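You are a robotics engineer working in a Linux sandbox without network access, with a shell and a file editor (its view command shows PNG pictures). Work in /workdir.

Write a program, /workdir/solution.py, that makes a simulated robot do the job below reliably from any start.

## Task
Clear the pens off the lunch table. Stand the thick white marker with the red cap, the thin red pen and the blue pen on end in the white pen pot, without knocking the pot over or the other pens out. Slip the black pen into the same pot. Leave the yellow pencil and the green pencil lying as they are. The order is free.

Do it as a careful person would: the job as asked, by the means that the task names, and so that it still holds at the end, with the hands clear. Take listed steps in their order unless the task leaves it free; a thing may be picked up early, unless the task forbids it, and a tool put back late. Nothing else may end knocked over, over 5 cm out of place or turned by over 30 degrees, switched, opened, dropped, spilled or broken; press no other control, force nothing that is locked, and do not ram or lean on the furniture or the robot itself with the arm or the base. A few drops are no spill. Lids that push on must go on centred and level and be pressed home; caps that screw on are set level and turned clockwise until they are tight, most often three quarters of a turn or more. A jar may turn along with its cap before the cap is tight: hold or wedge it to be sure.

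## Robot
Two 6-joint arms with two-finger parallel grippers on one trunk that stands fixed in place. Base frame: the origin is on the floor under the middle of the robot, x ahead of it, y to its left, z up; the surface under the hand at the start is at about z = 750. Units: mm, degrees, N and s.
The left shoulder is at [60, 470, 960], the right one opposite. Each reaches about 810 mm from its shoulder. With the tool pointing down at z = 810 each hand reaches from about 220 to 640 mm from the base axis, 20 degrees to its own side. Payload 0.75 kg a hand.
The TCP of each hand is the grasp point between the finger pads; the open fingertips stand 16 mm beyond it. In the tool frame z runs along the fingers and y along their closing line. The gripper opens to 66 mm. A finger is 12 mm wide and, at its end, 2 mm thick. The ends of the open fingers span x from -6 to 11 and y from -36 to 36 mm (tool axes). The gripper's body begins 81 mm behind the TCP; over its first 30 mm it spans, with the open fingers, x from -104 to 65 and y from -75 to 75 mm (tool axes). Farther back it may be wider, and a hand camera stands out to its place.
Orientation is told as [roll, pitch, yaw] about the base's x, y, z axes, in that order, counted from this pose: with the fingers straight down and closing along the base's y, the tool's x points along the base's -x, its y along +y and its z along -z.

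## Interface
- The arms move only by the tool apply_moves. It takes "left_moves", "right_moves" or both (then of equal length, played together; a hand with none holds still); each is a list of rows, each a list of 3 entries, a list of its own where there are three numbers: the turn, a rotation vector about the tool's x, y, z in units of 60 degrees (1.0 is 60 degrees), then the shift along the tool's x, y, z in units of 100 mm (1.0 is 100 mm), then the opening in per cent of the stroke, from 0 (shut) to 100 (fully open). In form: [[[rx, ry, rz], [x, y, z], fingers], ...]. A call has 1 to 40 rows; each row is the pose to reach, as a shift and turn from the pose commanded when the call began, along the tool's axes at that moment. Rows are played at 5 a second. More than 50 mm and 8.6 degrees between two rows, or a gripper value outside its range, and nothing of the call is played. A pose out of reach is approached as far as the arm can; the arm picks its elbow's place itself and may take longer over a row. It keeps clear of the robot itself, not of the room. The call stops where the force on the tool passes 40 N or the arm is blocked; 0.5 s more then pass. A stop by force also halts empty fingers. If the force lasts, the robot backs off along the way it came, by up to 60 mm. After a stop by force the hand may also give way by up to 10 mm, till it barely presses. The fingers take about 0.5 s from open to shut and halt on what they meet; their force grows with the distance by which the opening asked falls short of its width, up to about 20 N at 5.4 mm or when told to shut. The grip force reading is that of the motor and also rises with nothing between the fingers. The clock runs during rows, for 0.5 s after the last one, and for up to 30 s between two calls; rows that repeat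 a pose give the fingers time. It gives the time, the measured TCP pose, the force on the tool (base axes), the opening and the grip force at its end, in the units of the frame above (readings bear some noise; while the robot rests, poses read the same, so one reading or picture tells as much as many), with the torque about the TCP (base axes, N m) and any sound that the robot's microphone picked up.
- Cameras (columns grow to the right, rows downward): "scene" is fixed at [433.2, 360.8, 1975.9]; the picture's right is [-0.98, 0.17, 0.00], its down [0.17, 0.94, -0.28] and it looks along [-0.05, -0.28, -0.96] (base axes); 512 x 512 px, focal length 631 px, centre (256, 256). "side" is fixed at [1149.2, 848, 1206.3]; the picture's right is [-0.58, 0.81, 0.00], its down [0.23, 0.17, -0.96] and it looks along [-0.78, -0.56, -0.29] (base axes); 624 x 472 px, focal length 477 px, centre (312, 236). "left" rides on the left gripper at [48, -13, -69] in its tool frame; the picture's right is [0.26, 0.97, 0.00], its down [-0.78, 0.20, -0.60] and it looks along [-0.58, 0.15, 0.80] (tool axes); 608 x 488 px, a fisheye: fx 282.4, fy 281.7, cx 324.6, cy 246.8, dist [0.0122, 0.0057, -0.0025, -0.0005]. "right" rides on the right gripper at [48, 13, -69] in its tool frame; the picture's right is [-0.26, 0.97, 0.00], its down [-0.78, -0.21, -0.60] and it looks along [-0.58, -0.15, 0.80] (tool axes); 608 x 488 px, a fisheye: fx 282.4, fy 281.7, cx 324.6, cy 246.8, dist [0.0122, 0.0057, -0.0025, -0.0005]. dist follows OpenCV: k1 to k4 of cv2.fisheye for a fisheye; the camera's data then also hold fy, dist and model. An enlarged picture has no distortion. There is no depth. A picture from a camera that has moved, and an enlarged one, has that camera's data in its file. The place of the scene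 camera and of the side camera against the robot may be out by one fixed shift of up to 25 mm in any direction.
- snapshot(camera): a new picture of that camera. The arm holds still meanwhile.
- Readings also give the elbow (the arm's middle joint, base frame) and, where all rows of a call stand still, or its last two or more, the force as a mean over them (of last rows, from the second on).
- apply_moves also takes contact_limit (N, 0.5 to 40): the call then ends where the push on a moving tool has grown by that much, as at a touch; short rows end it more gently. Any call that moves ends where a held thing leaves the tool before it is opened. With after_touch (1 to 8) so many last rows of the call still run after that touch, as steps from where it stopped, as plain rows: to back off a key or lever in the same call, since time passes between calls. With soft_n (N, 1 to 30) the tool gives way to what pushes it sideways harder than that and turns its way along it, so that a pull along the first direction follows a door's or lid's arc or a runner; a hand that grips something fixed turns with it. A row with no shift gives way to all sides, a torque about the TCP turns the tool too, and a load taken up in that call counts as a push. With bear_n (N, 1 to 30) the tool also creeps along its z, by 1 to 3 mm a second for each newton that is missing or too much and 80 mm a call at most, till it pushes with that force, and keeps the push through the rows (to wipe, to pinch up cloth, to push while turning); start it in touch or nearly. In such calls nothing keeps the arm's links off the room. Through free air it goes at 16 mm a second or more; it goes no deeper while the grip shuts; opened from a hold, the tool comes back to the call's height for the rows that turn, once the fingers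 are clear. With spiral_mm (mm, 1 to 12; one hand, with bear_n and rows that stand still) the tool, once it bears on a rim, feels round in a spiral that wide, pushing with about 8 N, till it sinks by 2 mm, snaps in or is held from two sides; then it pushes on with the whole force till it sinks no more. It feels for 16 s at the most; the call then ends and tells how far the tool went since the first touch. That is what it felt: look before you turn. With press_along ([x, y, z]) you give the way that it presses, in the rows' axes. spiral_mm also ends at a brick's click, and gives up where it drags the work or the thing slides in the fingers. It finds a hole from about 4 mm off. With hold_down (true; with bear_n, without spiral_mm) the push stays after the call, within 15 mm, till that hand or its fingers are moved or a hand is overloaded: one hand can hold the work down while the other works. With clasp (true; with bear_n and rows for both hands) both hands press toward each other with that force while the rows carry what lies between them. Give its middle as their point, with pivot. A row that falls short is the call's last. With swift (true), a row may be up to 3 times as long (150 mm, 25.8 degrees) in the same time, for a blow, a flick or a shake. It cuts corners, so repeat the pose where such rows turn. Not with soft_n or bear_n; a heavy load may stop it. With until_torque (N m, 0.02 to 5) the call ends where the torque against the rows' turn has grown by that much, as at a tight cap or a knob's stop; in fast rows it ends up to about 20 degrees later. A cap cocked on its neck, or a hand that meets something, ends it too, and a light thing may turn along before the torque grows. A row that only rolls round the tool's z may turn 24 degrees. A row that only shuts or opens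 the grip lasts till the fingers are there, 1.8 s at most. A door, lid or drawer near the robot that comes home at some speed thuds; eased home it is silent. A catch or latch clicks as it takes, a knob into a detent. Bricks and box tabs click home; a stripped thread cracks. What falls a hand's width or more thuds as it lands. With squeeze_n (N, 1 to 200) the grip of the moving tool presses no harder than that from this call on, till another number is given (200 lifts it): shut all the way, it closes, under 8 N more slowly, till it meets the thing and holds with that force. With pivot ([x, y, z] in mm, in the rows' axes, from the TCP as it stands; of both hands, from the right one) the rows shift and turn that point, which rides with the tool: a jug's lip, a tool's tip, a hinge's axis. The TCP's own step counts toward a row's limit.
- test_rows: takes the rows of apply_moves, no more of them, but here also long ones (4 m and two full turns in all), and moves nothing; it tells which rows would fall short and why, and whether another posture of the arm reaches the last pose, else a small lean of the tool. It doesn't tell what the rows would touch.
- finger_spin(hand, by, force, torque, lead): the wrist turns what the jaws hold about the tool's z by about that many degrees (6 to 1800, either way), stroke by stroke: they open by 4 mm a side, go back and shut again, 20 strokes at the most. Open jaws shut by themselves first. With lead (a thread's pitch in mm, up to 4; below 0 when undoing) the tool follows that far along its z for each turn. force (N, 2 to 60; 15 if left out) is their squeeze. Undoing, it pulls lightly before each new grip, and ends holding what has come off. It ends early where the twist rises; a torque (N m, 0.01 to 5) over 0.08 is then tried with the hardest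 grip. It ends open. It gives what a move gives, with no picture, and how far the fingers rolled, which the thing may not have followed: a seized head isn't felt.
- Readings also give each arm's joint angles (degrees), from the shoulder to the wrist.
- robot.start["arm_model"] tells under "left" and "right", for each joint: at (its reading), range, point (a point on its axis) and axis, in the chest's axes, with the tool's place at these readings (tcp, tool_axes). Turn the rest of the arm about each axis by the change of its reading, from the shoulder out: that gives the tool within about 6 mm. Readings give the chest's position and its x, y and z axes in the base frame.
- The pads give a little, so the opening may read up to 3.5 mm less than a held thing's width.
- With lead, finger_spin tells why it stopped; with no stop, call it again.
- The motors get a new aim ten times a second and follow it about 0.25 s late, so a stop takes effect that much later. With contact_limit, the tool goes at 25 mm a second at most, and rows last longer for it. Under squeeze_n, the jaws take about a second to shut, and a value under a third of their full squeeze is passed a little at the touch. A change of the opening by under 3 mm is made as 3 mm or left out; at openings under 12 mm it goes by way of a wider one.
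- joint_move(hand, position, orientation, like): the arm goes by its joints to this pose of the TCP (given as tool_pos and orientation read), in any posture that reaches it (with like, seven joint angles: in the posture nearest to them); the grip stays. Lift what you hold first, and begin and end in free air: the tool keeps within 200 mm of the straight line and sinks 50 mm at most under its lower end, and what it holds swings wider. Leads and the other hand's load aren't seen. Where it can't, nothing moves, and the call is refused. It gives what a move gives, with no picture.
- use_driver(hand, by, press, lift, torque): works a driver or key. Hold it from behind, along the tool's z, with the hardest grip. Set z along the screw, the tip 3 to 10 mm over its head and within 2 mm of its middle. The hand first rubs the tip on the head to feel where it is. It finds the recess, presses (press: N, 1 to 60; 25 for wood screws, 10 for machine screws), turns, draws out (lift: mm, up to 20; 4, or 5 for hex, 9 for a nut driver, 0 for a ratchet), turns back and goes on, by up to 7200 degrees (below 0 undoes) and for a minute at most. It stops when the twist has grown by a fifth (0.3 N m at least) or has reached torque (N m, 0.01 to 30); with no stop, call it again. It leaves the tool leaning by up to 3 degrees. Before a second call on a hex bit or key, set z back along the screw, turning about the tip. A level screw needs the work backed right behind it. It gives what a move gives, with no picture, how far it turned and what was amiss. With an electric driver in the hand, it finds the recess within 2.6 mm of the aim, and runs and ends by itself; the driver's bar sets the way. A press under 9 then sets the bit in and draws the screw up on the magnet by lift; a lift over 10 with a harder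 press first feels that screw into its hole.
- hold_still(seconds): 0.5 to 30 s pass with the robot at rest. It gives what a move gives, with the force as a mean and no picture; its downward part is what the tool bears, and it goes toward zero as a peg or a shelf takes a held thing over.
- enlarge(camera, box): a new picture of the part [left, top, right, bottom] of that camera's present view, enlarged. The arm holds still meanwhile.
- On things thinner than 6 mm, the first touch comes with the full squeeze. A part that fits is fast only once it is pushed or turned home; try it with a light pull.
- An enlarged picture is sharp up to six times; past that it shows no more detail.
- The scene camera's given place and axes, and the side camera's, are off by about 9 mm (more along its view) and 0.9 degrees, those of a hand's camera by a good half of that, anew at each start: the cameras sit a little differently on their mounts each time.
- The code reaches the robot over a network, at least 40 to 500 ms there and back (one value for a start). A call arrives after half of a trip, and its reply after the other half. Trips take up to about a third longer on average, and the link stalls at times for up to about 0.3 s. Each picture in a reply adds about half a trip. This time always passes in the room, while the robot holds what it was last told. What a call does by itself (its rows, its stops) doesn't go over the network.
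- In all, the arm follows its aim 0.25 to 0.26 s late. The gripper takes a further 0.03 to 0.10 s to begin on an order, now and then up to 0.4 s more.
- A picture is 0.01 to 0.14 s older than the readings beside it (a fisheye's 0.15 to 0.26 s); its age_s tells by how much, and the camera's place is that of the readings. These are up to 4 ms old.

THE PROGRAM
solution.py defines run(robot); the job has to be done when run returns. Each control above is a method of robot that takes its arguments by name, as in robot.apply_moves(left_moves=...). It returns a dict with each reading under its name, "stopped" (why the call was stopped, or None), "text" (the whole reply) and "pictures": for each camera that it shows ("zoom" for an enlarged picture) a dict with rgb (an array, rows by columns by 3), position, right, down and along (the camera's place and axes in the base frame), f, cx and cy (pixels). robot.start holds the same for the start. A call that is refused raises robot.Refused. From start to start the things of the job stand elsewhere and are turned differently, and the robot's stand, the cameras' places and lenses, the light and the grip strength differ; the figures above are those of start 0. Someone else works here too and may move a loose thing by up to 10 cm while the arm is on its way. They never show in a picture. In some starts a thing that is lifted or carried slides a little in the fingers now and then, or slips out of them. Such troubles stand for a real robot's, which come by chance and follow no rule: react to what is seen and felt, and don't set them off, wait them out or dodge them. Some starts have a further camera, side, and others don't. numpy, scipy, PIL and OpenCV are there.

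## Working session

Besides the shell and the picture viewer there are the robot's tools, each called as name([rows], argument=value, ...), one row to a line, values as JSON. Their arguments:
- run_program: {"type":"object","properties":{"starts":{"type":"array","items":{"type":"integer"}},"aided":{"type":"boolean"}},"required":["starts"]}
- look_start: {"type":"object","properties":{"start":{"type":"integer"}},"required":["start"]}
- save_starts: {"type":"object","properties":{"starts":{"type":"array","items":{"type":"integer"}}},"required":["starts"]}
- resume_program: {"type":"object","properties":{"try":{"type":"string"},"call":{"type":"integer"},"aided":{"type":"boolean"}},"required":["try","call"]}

Start 0 reads:
t: 0.0
left_tool_pos: [299.1, 745.9, 1076.8]
left_orientation: [-1.7, 1.5, 0.1]
left_force: [0.0, -0.5, -0.8]
left_ft_torque: [0.05, -0.01, -0.01]
left_gripper_width: 66.0
left_gripper_force: 0.0
left_joint angles: [-49.0, 2.7, 0.0, 83.6, 0.0, 96.0, -49.0]
left_elbow: [108.1, 525.8, 1257.0]
right_tool_pos: [282.0, -68.6, 1081.5]
right_orientation: [-0.5, 0.3, 0.2]
right_force: [-1.0, -0.8, -1.0]
right_ft_torque: [0.04, -0.01, 0.03]
right_gripper_width: 66.0
right_gripper_force: 0.1
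right_joint angles: [61.0, 22.0, 0.0, 55.3, 0.1, 103.2, 60.8]
right_elbow: [141.0, -322.9, 1216.1]
chest position: [0.3, 0.1, 959.9]
chest axes: [[1.0, 0.0004, 0.0], [-0.0004, 1.0, 0.0], [0.0, 0.0, 1.0]]
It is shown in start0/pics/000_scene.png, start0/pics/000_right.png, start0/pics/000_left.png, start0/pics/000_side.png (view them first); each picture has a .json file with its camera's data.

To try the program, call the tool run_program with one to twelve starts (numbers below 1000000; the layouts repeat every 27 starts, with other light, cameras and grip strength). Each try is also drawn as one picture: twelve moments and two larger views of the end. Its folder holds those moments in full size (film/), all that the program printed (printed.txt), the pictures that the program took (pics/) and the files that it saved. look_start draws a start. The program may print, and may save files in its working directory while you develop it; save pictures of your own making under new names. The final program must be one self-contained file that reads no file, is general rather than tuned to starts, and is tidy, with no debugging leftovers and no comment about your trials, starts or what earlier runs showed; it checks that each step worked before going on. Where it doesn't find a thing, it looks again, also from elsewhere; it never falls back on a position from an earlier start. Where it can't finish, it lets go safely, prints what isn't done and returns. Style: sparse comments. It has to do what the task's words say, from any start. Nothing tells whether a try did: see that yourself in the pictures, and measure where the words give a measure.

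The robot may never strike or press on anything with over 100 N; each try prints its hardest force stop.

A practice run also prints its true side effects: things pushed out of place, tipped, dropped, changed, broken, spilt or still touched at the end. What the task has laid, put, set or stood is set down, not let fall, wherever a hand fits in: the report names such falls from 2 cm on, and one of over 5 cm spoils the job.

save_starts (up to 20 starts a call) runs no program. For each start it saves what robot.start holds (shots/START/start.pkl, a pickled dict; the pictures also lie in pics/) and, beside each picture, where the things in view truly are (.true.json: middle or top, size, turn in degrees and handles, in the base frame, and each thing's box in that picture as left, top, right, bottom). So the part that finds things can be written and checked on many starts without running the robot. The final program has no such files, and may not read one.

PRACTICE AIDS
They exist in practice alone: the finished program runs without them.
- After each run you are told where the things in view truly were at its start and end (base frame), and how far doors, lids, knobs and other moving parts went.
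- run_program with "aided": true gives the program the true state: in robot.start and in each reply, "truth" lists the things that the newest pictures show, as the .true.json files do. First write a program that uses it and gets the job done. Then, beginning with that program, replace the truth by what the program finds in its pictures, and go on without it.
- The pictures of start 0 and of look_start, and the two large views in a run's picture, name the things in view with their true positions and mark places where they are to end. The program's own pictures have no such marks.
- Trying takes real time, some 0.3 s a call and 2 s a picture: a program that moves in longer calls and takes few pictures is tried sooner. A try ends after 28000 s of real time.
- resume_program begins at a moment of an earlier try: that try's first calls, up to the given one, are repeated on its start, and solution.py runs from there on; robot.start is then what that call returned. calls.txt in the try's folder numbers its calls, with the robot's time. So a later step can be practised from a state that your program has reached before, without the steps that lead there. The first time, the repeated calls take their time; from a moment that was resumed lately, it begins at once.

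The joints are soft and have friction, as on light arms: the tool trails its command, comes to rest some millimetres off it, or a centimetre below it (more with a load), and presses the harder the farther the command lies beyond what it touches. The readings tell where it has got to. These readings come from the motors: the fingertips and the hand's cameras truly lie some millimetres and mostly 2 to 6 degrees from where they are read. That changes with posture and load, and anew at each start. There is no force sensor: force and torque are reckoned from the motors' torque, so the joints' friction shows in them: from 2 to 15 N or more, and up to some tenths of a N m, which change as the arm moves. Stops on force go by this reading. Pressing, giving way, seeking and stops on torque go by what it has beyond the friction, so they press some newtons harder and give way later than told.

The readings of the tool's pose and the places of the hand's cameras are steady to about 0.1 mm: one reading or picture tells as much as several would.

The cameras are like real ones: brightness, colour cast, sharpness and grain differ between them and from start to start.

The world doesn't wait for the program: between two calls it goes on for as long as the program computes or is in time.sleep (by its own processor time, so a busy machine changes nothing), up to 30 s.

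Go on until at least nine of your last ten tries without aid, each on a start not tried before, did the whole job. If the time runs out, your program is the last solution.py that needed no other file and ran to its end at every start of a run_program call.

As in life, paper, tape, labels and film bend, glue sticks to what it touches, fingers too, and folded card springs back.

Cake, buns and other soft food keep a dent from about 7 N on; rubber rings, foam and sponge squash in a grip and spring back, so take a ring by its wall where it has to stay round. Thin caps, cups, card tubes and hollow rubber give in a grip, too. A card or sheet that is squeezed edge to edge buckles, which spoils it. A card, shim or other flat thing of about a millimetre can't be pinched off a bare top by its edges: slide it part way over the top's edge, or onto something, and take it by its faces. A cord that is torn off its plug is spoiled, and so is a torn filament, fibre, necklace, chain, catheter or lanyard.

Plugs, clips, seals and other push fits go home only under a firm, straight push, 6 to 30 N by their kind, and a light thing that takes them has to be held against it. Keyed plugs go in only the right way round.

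```bash
cd /workdir; ls -laR . | head -50; cat start0/pics/*.json; nproc; free -g; python3 -c "import cv2, scipy, numpy; print(cv2.__version__, scipy.__version__, numpy.__version__)"; pip list 2>/dev/null
```

```text
.:
total 16
drwxr-xr-x  4 agent agent 4096 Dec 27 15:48 .
drwxr-xr-x 22 root  root  4096 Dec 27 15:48 ..
drwxr-xr-x  2 agent agent 4096 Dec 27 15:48 pics
drwxr-xr-x  3 agent agent 4096 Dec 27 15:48 start0

./pics:
total 8
drwxr-xr-x 2 agent agent 4096 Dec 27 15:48 .
drwxr-xr-x 4 agent agent 4096 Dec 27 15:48 ..

./start0:
total 12
drwxr-xr-x 3 agent agent 4096 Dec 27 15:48 .
drwxr-xr-x 4 agent agent 4096 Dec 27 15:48 ..
drwxr-xr-x 2 agent agent 4096 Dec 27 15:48 pics

./start0/pics:
total 1460
drwxr-xr-x 2 agent agent   4096 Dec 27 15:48 .
drwxr-xr-x 3 agent agent   4096 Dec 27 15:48 ..
-rw-r--r-- 1 agent agent    273 Jan  1  1970 000_left.json
-rw-r--r-- 1 agent agent 281961 Jan  1  1970 000_left.png
-rw-r--r-- 1 agent agent    275 Jan  1  1970 000_right.json
-rw-r--r-- 1 agent agent 393537 Jan  1  1970 000_right.png
-rw-r--r-- 1 agent agent    195 Jan  1  1970 000_scene.json
-rw-r--r-- 1 agent agent 352594 Jan  1  1970 000_scene.png
-rw-r--r-- 1 agent agent    196 Jan  1  1970 000_side.json
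-rw-r--r-- 1 agent agent 432674 Jan  1  1970 000_side.png
{"position": [253.0, 735.8, 1147.4], "right": [-0.2581, 0.9659, -0.0203], "down": [0.7904, 0.2231, 0.5705], "along": [0.5556, 0.1311, -0.8211], "f": 282.4, "cx": 324.6, "cy": 246.8, "fy": 281.7, "dist": [0.0122, 0.0057, -0.0025, -0.0005], "model": "fisheye", "age_s": 0.23}{"position": [234.3, -56.7, 1151.5], "right": [0.2525, 0.9675, -0.0071], "down": [0.7796, -0.1991, 0.5938], "along": [0.5731, -0.1555, -0.8046], "f": 282.4, "cx": 324.6, "cy": 246.8, "fy": 281.7, "dist": [0.0122, 0.0057, -0.0025, -0.0005], "model": "fisheye", "age_s": 0.207}{"position": [433.2, 360.8, 1975.9], "right": [-0.9848, 0.1738, 0.0], "down": [0.1666, 0.944, -0.2847], "along": [-0.0495, -0.2804, -0.9586], "f": 630.6, "cx": 256.0, "cy": 256.0, "age_s": 0.027}{"position": [1149.2, 848.0, 1206.3], "right": [-0.5835, 0.8121, 0.0], "down": [0.2324, 0.167, -0.9582], "along": [-0.7781, -0.5591, -0.2862], "f": 476.6, "cx": 312.0, "cy": 236.0, "age_s": 0.034}2
               total        used        free      shared  buff/cache   available
Mem:               3           0           3           0           0           3
Swap:              0           0           0
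4.12.0 1.16.1 2.3.5
```

View /workdir/start0/pics/000_scene.png

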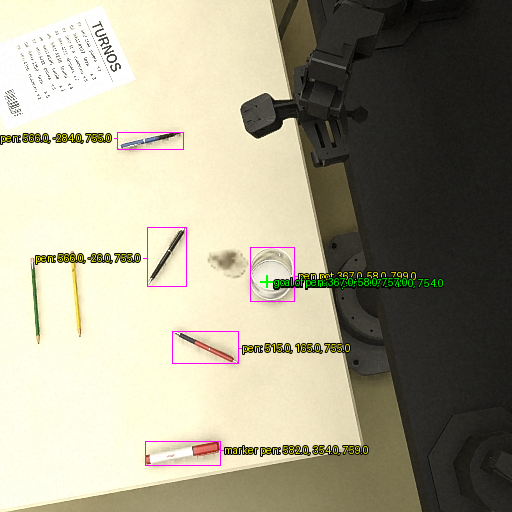

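View /workdir/start0/pics/000_right.png

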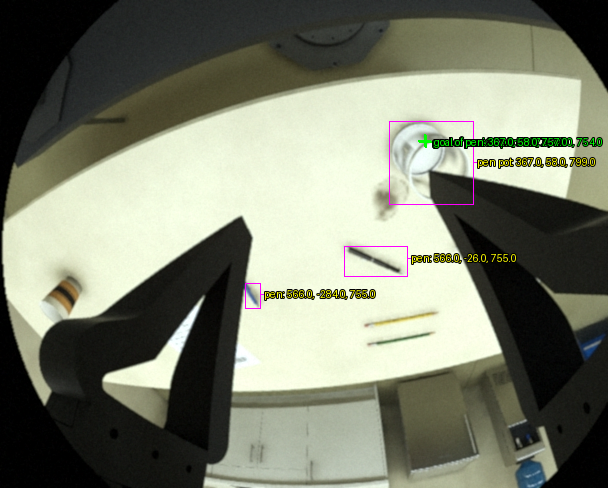

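View /workdir/start0/pics/000_left.png

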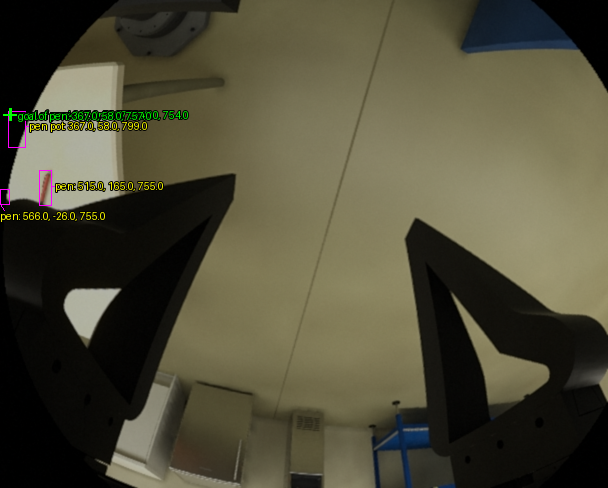

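View /workdir/start0/pics/000_side.png

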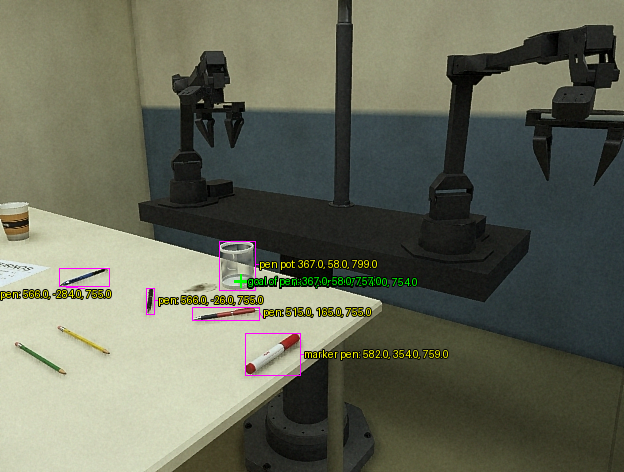

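save_starts(starts=[0,1,2,3,4,5,6,7,8,9,10,11,12,13,14,15,16,17,18,19])

```text
shots/0: start.pkl, pics/000_scene.true.json, pics/000_right.true.json, pics/000_left.true.json, pics/000_side.true.json
shots/1: start.pkl, pics/000_scene.true.json, pics/000_right.true.json, pics/000_left.true.json, pics/000_side.true.json
shots/2: start.pkl, pics/000_scene.true.json, pics/000_right.true.json, pics/000_left.true.json, pics/000_side.true.json
shots/3: start.pkl, pics/000_scene.true.json, pics/000_right.true.json, pics/000_left.true.json, pics/000_side.true.json
shots/4: start.pkl, pics/000_scene.true.json, pics/000_right.true.json, pics/000_left.true.json, pics/000_side.true.json
shots/5: start.pkl, pics/000_scene.true.json, pics/000_right.true.json, pics/000_left.true.json, pics/000_side.true.json
shots/6: start.pkl, pics/000_scene.true.json, pics/000_right.true.json, pics/000_left.true.json, pics/000_side.true.json
shots/7: start.pkl, pics/000_scene.true.json, pics/000_right.true.json, pics/000_left.true.json, pics/000_side.true.json
shots/8: start.pkl, pics/000_scene.true.json, pics/000_right.true.json, pics/000_left.true.json, pics/000_side.true.json
shots/9: start.pkl, pics/000_scene.true.json, pics/000_right.true.json, pics/000_left.true.json, pics/000_side.true.json
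shots/10: start.pkl, pics/000_scene.true.json, pics/000_right.true.json, pics/000_left.true.json, pics/000_side.true.json
shots/11: start.pkl, pics/000_scene.true.json, pics/000_right.true.json, pics/000_left.true.json, pics/000_side.true.json
shots/12: start.pkl, pics/000_scene.true.json, pics/000_right.true.json, pics/000_left.true.json, pics/000_side.true.json
shots/13: start.pkl, pics/000_scene.true.json, pics/000_right.true.json, pics/000_left.true.json, pics/000_side.true.json
shots/14: start.pkl, pics/000_scene.true.json, pics/000_right.true.json, pics/000_left.true.json, pics/000_side.true.json
shots/15: start.pkl, pics/000_scene.true.json, pics/000_right.true.json, pics/000_left.true.json, pics/000_side.true.json
shots/16: start.pkl, pics/000_scene.true.json, pics/000_right.true.json, pics/000_left.true.json, pics/000_side.true.json
shots/17: start.pkl, pics/000_scene.true.json, pics/000_right.true.json, pics/000_left.true.json, pics/000_side.true.json
shots/18: start.pkl, pics/000_scene.true.json, pics/000_right.true.json, pics/000_left.true.json, pics/000_side.true.json
shots/19: start.pkl, pics/000_scene.true.json, pics/000_right.true.json, pics/000_left.true.json, pics/000_side.true.json
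```

save_starts(starts=[20,21,22,23,24,25,26,27,28,29,30,31,32,33,34,35,36,37,38,39])

```text
shots/20: start.pkl, pics/000_scene.true.json, pics/000_right.true.json, pics/000_left.true.json, pics/000_side.true.json
shots/21: start.pkl, pics/000_scene.true.json, pics/000_right.true.json, pics/000_left.true.json, pics/000_side.true.json
shots/22: start.pkl, pics/000_scene.true.json, pics/000_right.true.json, pics/000_left.true.json, pics/000_side.true.json
shots/23: start.pkl, pics/000_scene.true.json, pics/000_right.true.json, pics/000_left.true.json, pics/000_side.true.json
shots/24: start.pkl, pics/000_scene.true.json, pics/000_right.true.json, pics/000_left.true.json, pics/000_side.true.json
shots/25: start.pkl, pics/000_scene.true.json, pics/000_right.true.json, pics/000_left.true.json, pics/000_side.true.json
shots/26: start.pkl, pics/000_scene.true.json, pics/000_right.true.json, pics/000_left.true.json, pics/000_side.true.json
shots/27: start.pkl, pics/000_scene.true.json, pics/000_right.true.json, pics/000_left.true.json, pics/000_side.true.json
shots/28: start.pkl, pics/000_scene.true.json, pics/000_right.true.json, pics/000_left.true.json, pics/000_side.true.json
shots/29: start.pkl, pics/000_scene.true.json, pics/000_right.true.json, pics/000_left.true.json, pics/000_side.true.json
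shots/30: start.pkl, pics/000_scene.true.json, pics/000_right.true.json, pics/000_left.true.json, pics/000_side.true.json
shots/31: start.pkl, pics/000_scene.true.json, pics/000_right.true.json, pics/000_left.true.json, pics/000_side.true.json
shots/32: start.pkl, pics/000_scene.true.json, pics/000_right.true.json, pics/000_left.true.json, pics/000_side.true.json
shots/33: start.pkl, pics/000_scene.true.json, pics/000_right.true.json, pics/000_left.true.json, pics/000_side.true.json
shots/34: start.pkl, pics/000_scene.true.json, pics/000_right.true.json, pics/000_left.true.json, pics/000_side.true.json
shots/35: start.pkl, pics/000_scene.true.json, pics/000_right.true.json, pics/000_left.true.json, pics/000_side.true.json
shots/36: start.pkl, pics/000_scene.true.json, pics/000_right.true.json, pics/000_left.true.json, pics/000_side.true.json
shots/37: start.pkl, pics/000_scene.true.json, pics/000_right.true.json, pics/000_left.true.json, pics/000_side.true.json
shots/38: start.pkl, pics/000_scene.true.json, pics/000_right.true.json, pics/000_left.true.json, pics/000_side.true.json
shots/39: start.pkl, pics/000_scene.true.json, pics/000_right.true.json, pics/000_left.true.json, pics/000_side.true.json
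```

```bash
cd /workdir; ls -R shots/0; cat shots/0/pics/000_scene.true.json; echo; python3 -c "
import pickle
d=pickle.load(open('shots/0/start.pkl','rb'))
for k,v in d.items():
    if k=='pictures':
        for c,p in v.items(): print(c,{a:(b if a!='rgb' else b.shape) for a,b in p.items()})
    else: print(k,':',v)
"
```

```text
shots/0:
pics
start.pkl

shots/0/pics:
000_left.json
000_left.png
000_left.true.json
000_right.json
000_right.png
000_right.true.json
000_scene.json
000_scene.png
000_scene.true.json
000_side.json
000_side.png
000_side.true.json
{"time_s": 0.0, "things": [{"name": "marker pen", "centre": [582.0, 354.0, 759.0], "size": [135.0, 20.0, 18.0], "yaw": -179.0, "tilt": 0, "foot_top_z": [750.0, 768.0], "box": [145, 441, 220, 465]}, {"name": "pot of pens", "top": [367.0, 58.0, 754.0], "size": [55.0, 55.0], "yaw": 0.0}, {"name": "pen", "centre": [515.0, 165.0, 755.0], "size": [142.0, 12.0, 10.0], "yaw": -35.0, "tilt": 0, "foot_top_z": [750.0, 760.0], "box": [172, 331, 238, 363]}, {"name": "pen", "centre": [566.0, -284.0, 755.0], "size": [142.0, 12.0, 10.0], "yaw": -175.0, "tilt": 0, "foot_top_z": [750.0, 760.0], "box": [117, 132, 183, 149]}, {"name": "pen", "centre": [566.0, -26.0, 755.0], "size": [142.0, 12.0, 10.0], "yaw": 50.0, "tilt": 0, "foot_top_z": [750.0, 760.0], "box": [147, 227, 186, 286]}, {"name": "pen pot", "centre": [367.0, 58.0, 799.0], "size": [80.0, 80.0, 98.0], "yaw": 0.0, "tilt": 0, "foot_top_z": [750.0, 848.0], "box": [250, 247, 294, 301]}]}
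stopped : None
text : t: 0.0
left_tool_pos: [299.1, 745.9, 1076.8]
left_orientation: [-1.7, 1.5, 0.1]
left_force: [0.0, -0.5, -0.8]
left_ft_torque: [0.05, -0.01, -0.01]
left_gripper_width: 66.0
left_gripper_force: 0.0
left_joint angles: [-49.0, 2.7, 0.0, 83.6, 0.0, 96.0, -49.0]
left_elbow: [108.1, 525.8, 1257.0]
right_tool_pos: [282.0, -68.6, 1081.5]
right_orientation: [-0.5, 0.3, 0.2]
right_force: [-1.0, -0.8, -1.0]
right_ft_torque: [0.04, -0.01, 0.03]
right_gripper_width: 66.0
right_gripper_force: 0.1
right_joint angles: [61.0, 22.0, 0.0, 55.3, 0.1, 103.2, 60.8]
right_elbow: [141.0, -322.9, 1216.1]
chest position: [0.3, 0.1, 959.9]
chest axes: [[1.0, 0.0004, 0.0], [-0.0004, 1.0, 0.0], [0.0, 0.0, 1.0]]
t : 0.0
left_tool_pos : [299.1, 745.9, 1076.8]
left_orientation : [-1.7, 1.5, 0.1]
left_force : [0.0, -0.5, -0.8]
left_ft_torque : [0.05, -0.01, -0.01]
left_gripper_width : 66.0
left_gripper_force : 0.0
left_joint angles : [-49.0, 2.7, 0.0, 83.6, 0.0, 96.0, -49.0]
left_elbow : [108.1, 525.8, 1257.0]
right_tool_pos : [282.0, -68.6, 1081.5]
right_orientation : [-0.5, 0.3, 0.2]
right_force : [-1.0, -0.8, -1.0]
right_ft_torque : [0.04, -0.01, 0.03]
right_gripper_width : 66.0
right_gripper_force : 0.1
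right_joint angles : [61.0, 22.0, 0.0, 55.3, 0.1, 103.2, 60.8]
right_elbow : [141.0, -322.9, 1216.1]
chest position : [0.3, 0.1, 959.9]
chest axes : [[1.0, 0.0004, 0.0], [-0.0004, 1.0, 0.0], [0.0, 0.0, 1.0]]
scene {'position': array([ 433.2,  360.8, 1975.9]), 'right': array([-0.9848,  0.1738,  0.    ]), 'down': array([ 0.1666,  0.944 , -0.2847]), 'along': array([-0.0495, -0.2804, -0.9586]), 'f': 630.6, 'cx': 256.0, 'cy': 256.0, 'age_s': 0.027, 'rgb': (512, 512, 3)}
right {'position': array([ 234.3,  -56.7, 1151.5]), 'right': array([ 0.2525,  0.9675, -0.0071]), 'down': array([ 0.7796, -0.1991,  0.5938]), 'along': array([ 0.5731, -0.1555, -0.8046]), 'f': 282.4, 'cx': 324.6, 'cy': 246.8, 'fy': 281.7, 'dist': array([ 0.0122,  0.0057, -0.0025, -0.0005]), 'model': 'fisheye', 'age_s': 0.207, 'rgb': (488, 608, 3)}
left {'position': array([ 253. ,  735.8, 1147.4]), 'right': array([-0.2581,  0.9659, -0.0203]), 'down': array([0.7904, 0.2231, 0.5705]), 'along': array([ 0.5556,  0.1311, -0.8211]), 'f': 282.4, 'cx': 324.6, 'cy': 246.8, 'fy': 281.7, 'dist': array([ 0.0122,  0.0057, -0.0025, -0.0005]), 'model': 'fisheye', 'age_s': 0.23, 'rgb': (488, 608, 3)}
side {'position': array([1149.2,  848. , 1206.3]), 'right': array([-0.5835,  0.8121,  0.    ]), 'down': array([ 0.2324,  0.167 , -0.9582]), 'along': array([-0.7781, -0.5591, -0.2862]), 'f': 476.6, 'cx': 312.0, 'cy': 236.0, 'age_s': 0.034, 'rgb': (472, 624, 3)}
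arm_model : {'left': {'at': [-49.05, 2.7, 0.0, 83.56, -0.03, 96.01, -49.04], 'range': [[-175.0, 175.0], [-104.0, 70.0], [0.0, 0.0], [2.0, 178.0], [-175.0, 175.0], [-105.0, 126.0], [-175.0, 175.0]], 'point': [[60.0, 470.0, -48.0], [60.0, 470.0, 0.0], [60.0, 470.0, 0.0], [108.2, 525.6, 296.9], [239.0, 676.3, 309.9], [304.4, 751.7, 316.4], [301.7, 748.6, 211.8]], 'axis': [[0.0, 0.0, -1.0], [-0.7553, 0.6554, 0.0], [0.0, 0.0, 0.0], [-0.7553, 0.6554, 0.0], [-0.654, -0.7537, -0.0652], [-0.7553, 0.6554, 0.0005], [0.0263, 0.0296, 0.9992]], 'slides': [False, False, False, False, False, False, False], 'tcp': [299.3, 745.8, 116.8], 'tool_axes': [[-0.9997, -0.0006, 0.0255], [-0.0013, 0.9996, -0.0296], [-0.0255, -0.0296, -0.9992]]}, 'right': {'at': [61.01, 22.04, 0.0, 55.33, 0.05, 103.18, 60.83], 'range': [[-175.0, 175.0], [-104.0, 70.0], [0.0, 0.0], [2.0, 178.0], [-175.0, 175.0], [-105.0, 126.0], [-175.0, 175.0]], 'point': [[60.0, -470.0, -48.1], [60.0, -470.0, 0.0], [60.0, -470.0, 0.0], [141.3, -323.2, 255.7], [235.9, -152.5, 299.5], [283.2, -67.2, 321.4], [282.6, -68.0, 216.6]], 'axis': [[0.0, 0.0, 1.0], [-0.8747, 0.4846, 0.0], [0.0, 0.0, 0.0], [-0.8747, 0.4846, 0.0], [0.4729, 0.8535, 0.2187], [-0.8748, 0.4844, 0.0009], [-0.0054, -0.0079, -1.0]], 'slides': [False, False, False, False, False, False, False], 'tcp': [282.2, -68.8, 121.6], 'tool_axes': [[-1.0, -0.0026, 0.0046], [-0.0027, 1.0, -0.0079], [-0.0046, -0.0079, -1.0]]}}
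```

```bash
cd /workdir; mkdir -p dev; cat > dev/mont.py <<'E'
import pickle,sys,numpy as np,cv2
def mont(ims,cols):
    h=max(i.shape[0] for i in ims);w=max(i.shape[1] for i in ims)
    rows=(len(ims)+cols-1)//cols
    M=np.zeros((rows*h,cols*w,3),np.uint8)
    for k,i in enumerate(ims):
        M[k//cols*h:k//cols*h+i.shape[0],k%cols*w:k%cols*w+i.shape[1]]=i
    return M
if __name__=='__main__':
    cam=sys.argv[1];a=int(sys.argv[2]);b=int(sys.argv[3])
    ims=[]
    for s in range(a,b):
        d=pickle.load(open(f'shots/{s}/start.pkl','rb'))
        im=d['pictures'][cam]['rgb'][:,:,::-1].copy()
        cv2.putText(im,str(s),(5,25),0,0.9,(0,0,255),2)
        ims.append(im)
    cv2.imwrite(sys.argv[4],mont(ims,3))
E
python3 dev/mont.py scene 0 9 dev/m0.png; python3 dev/mont.py scene 9 18 dev/m1.png; python3 dev/mont.py scene 18 27 dev/m2.png
```

```text
(no output)
```

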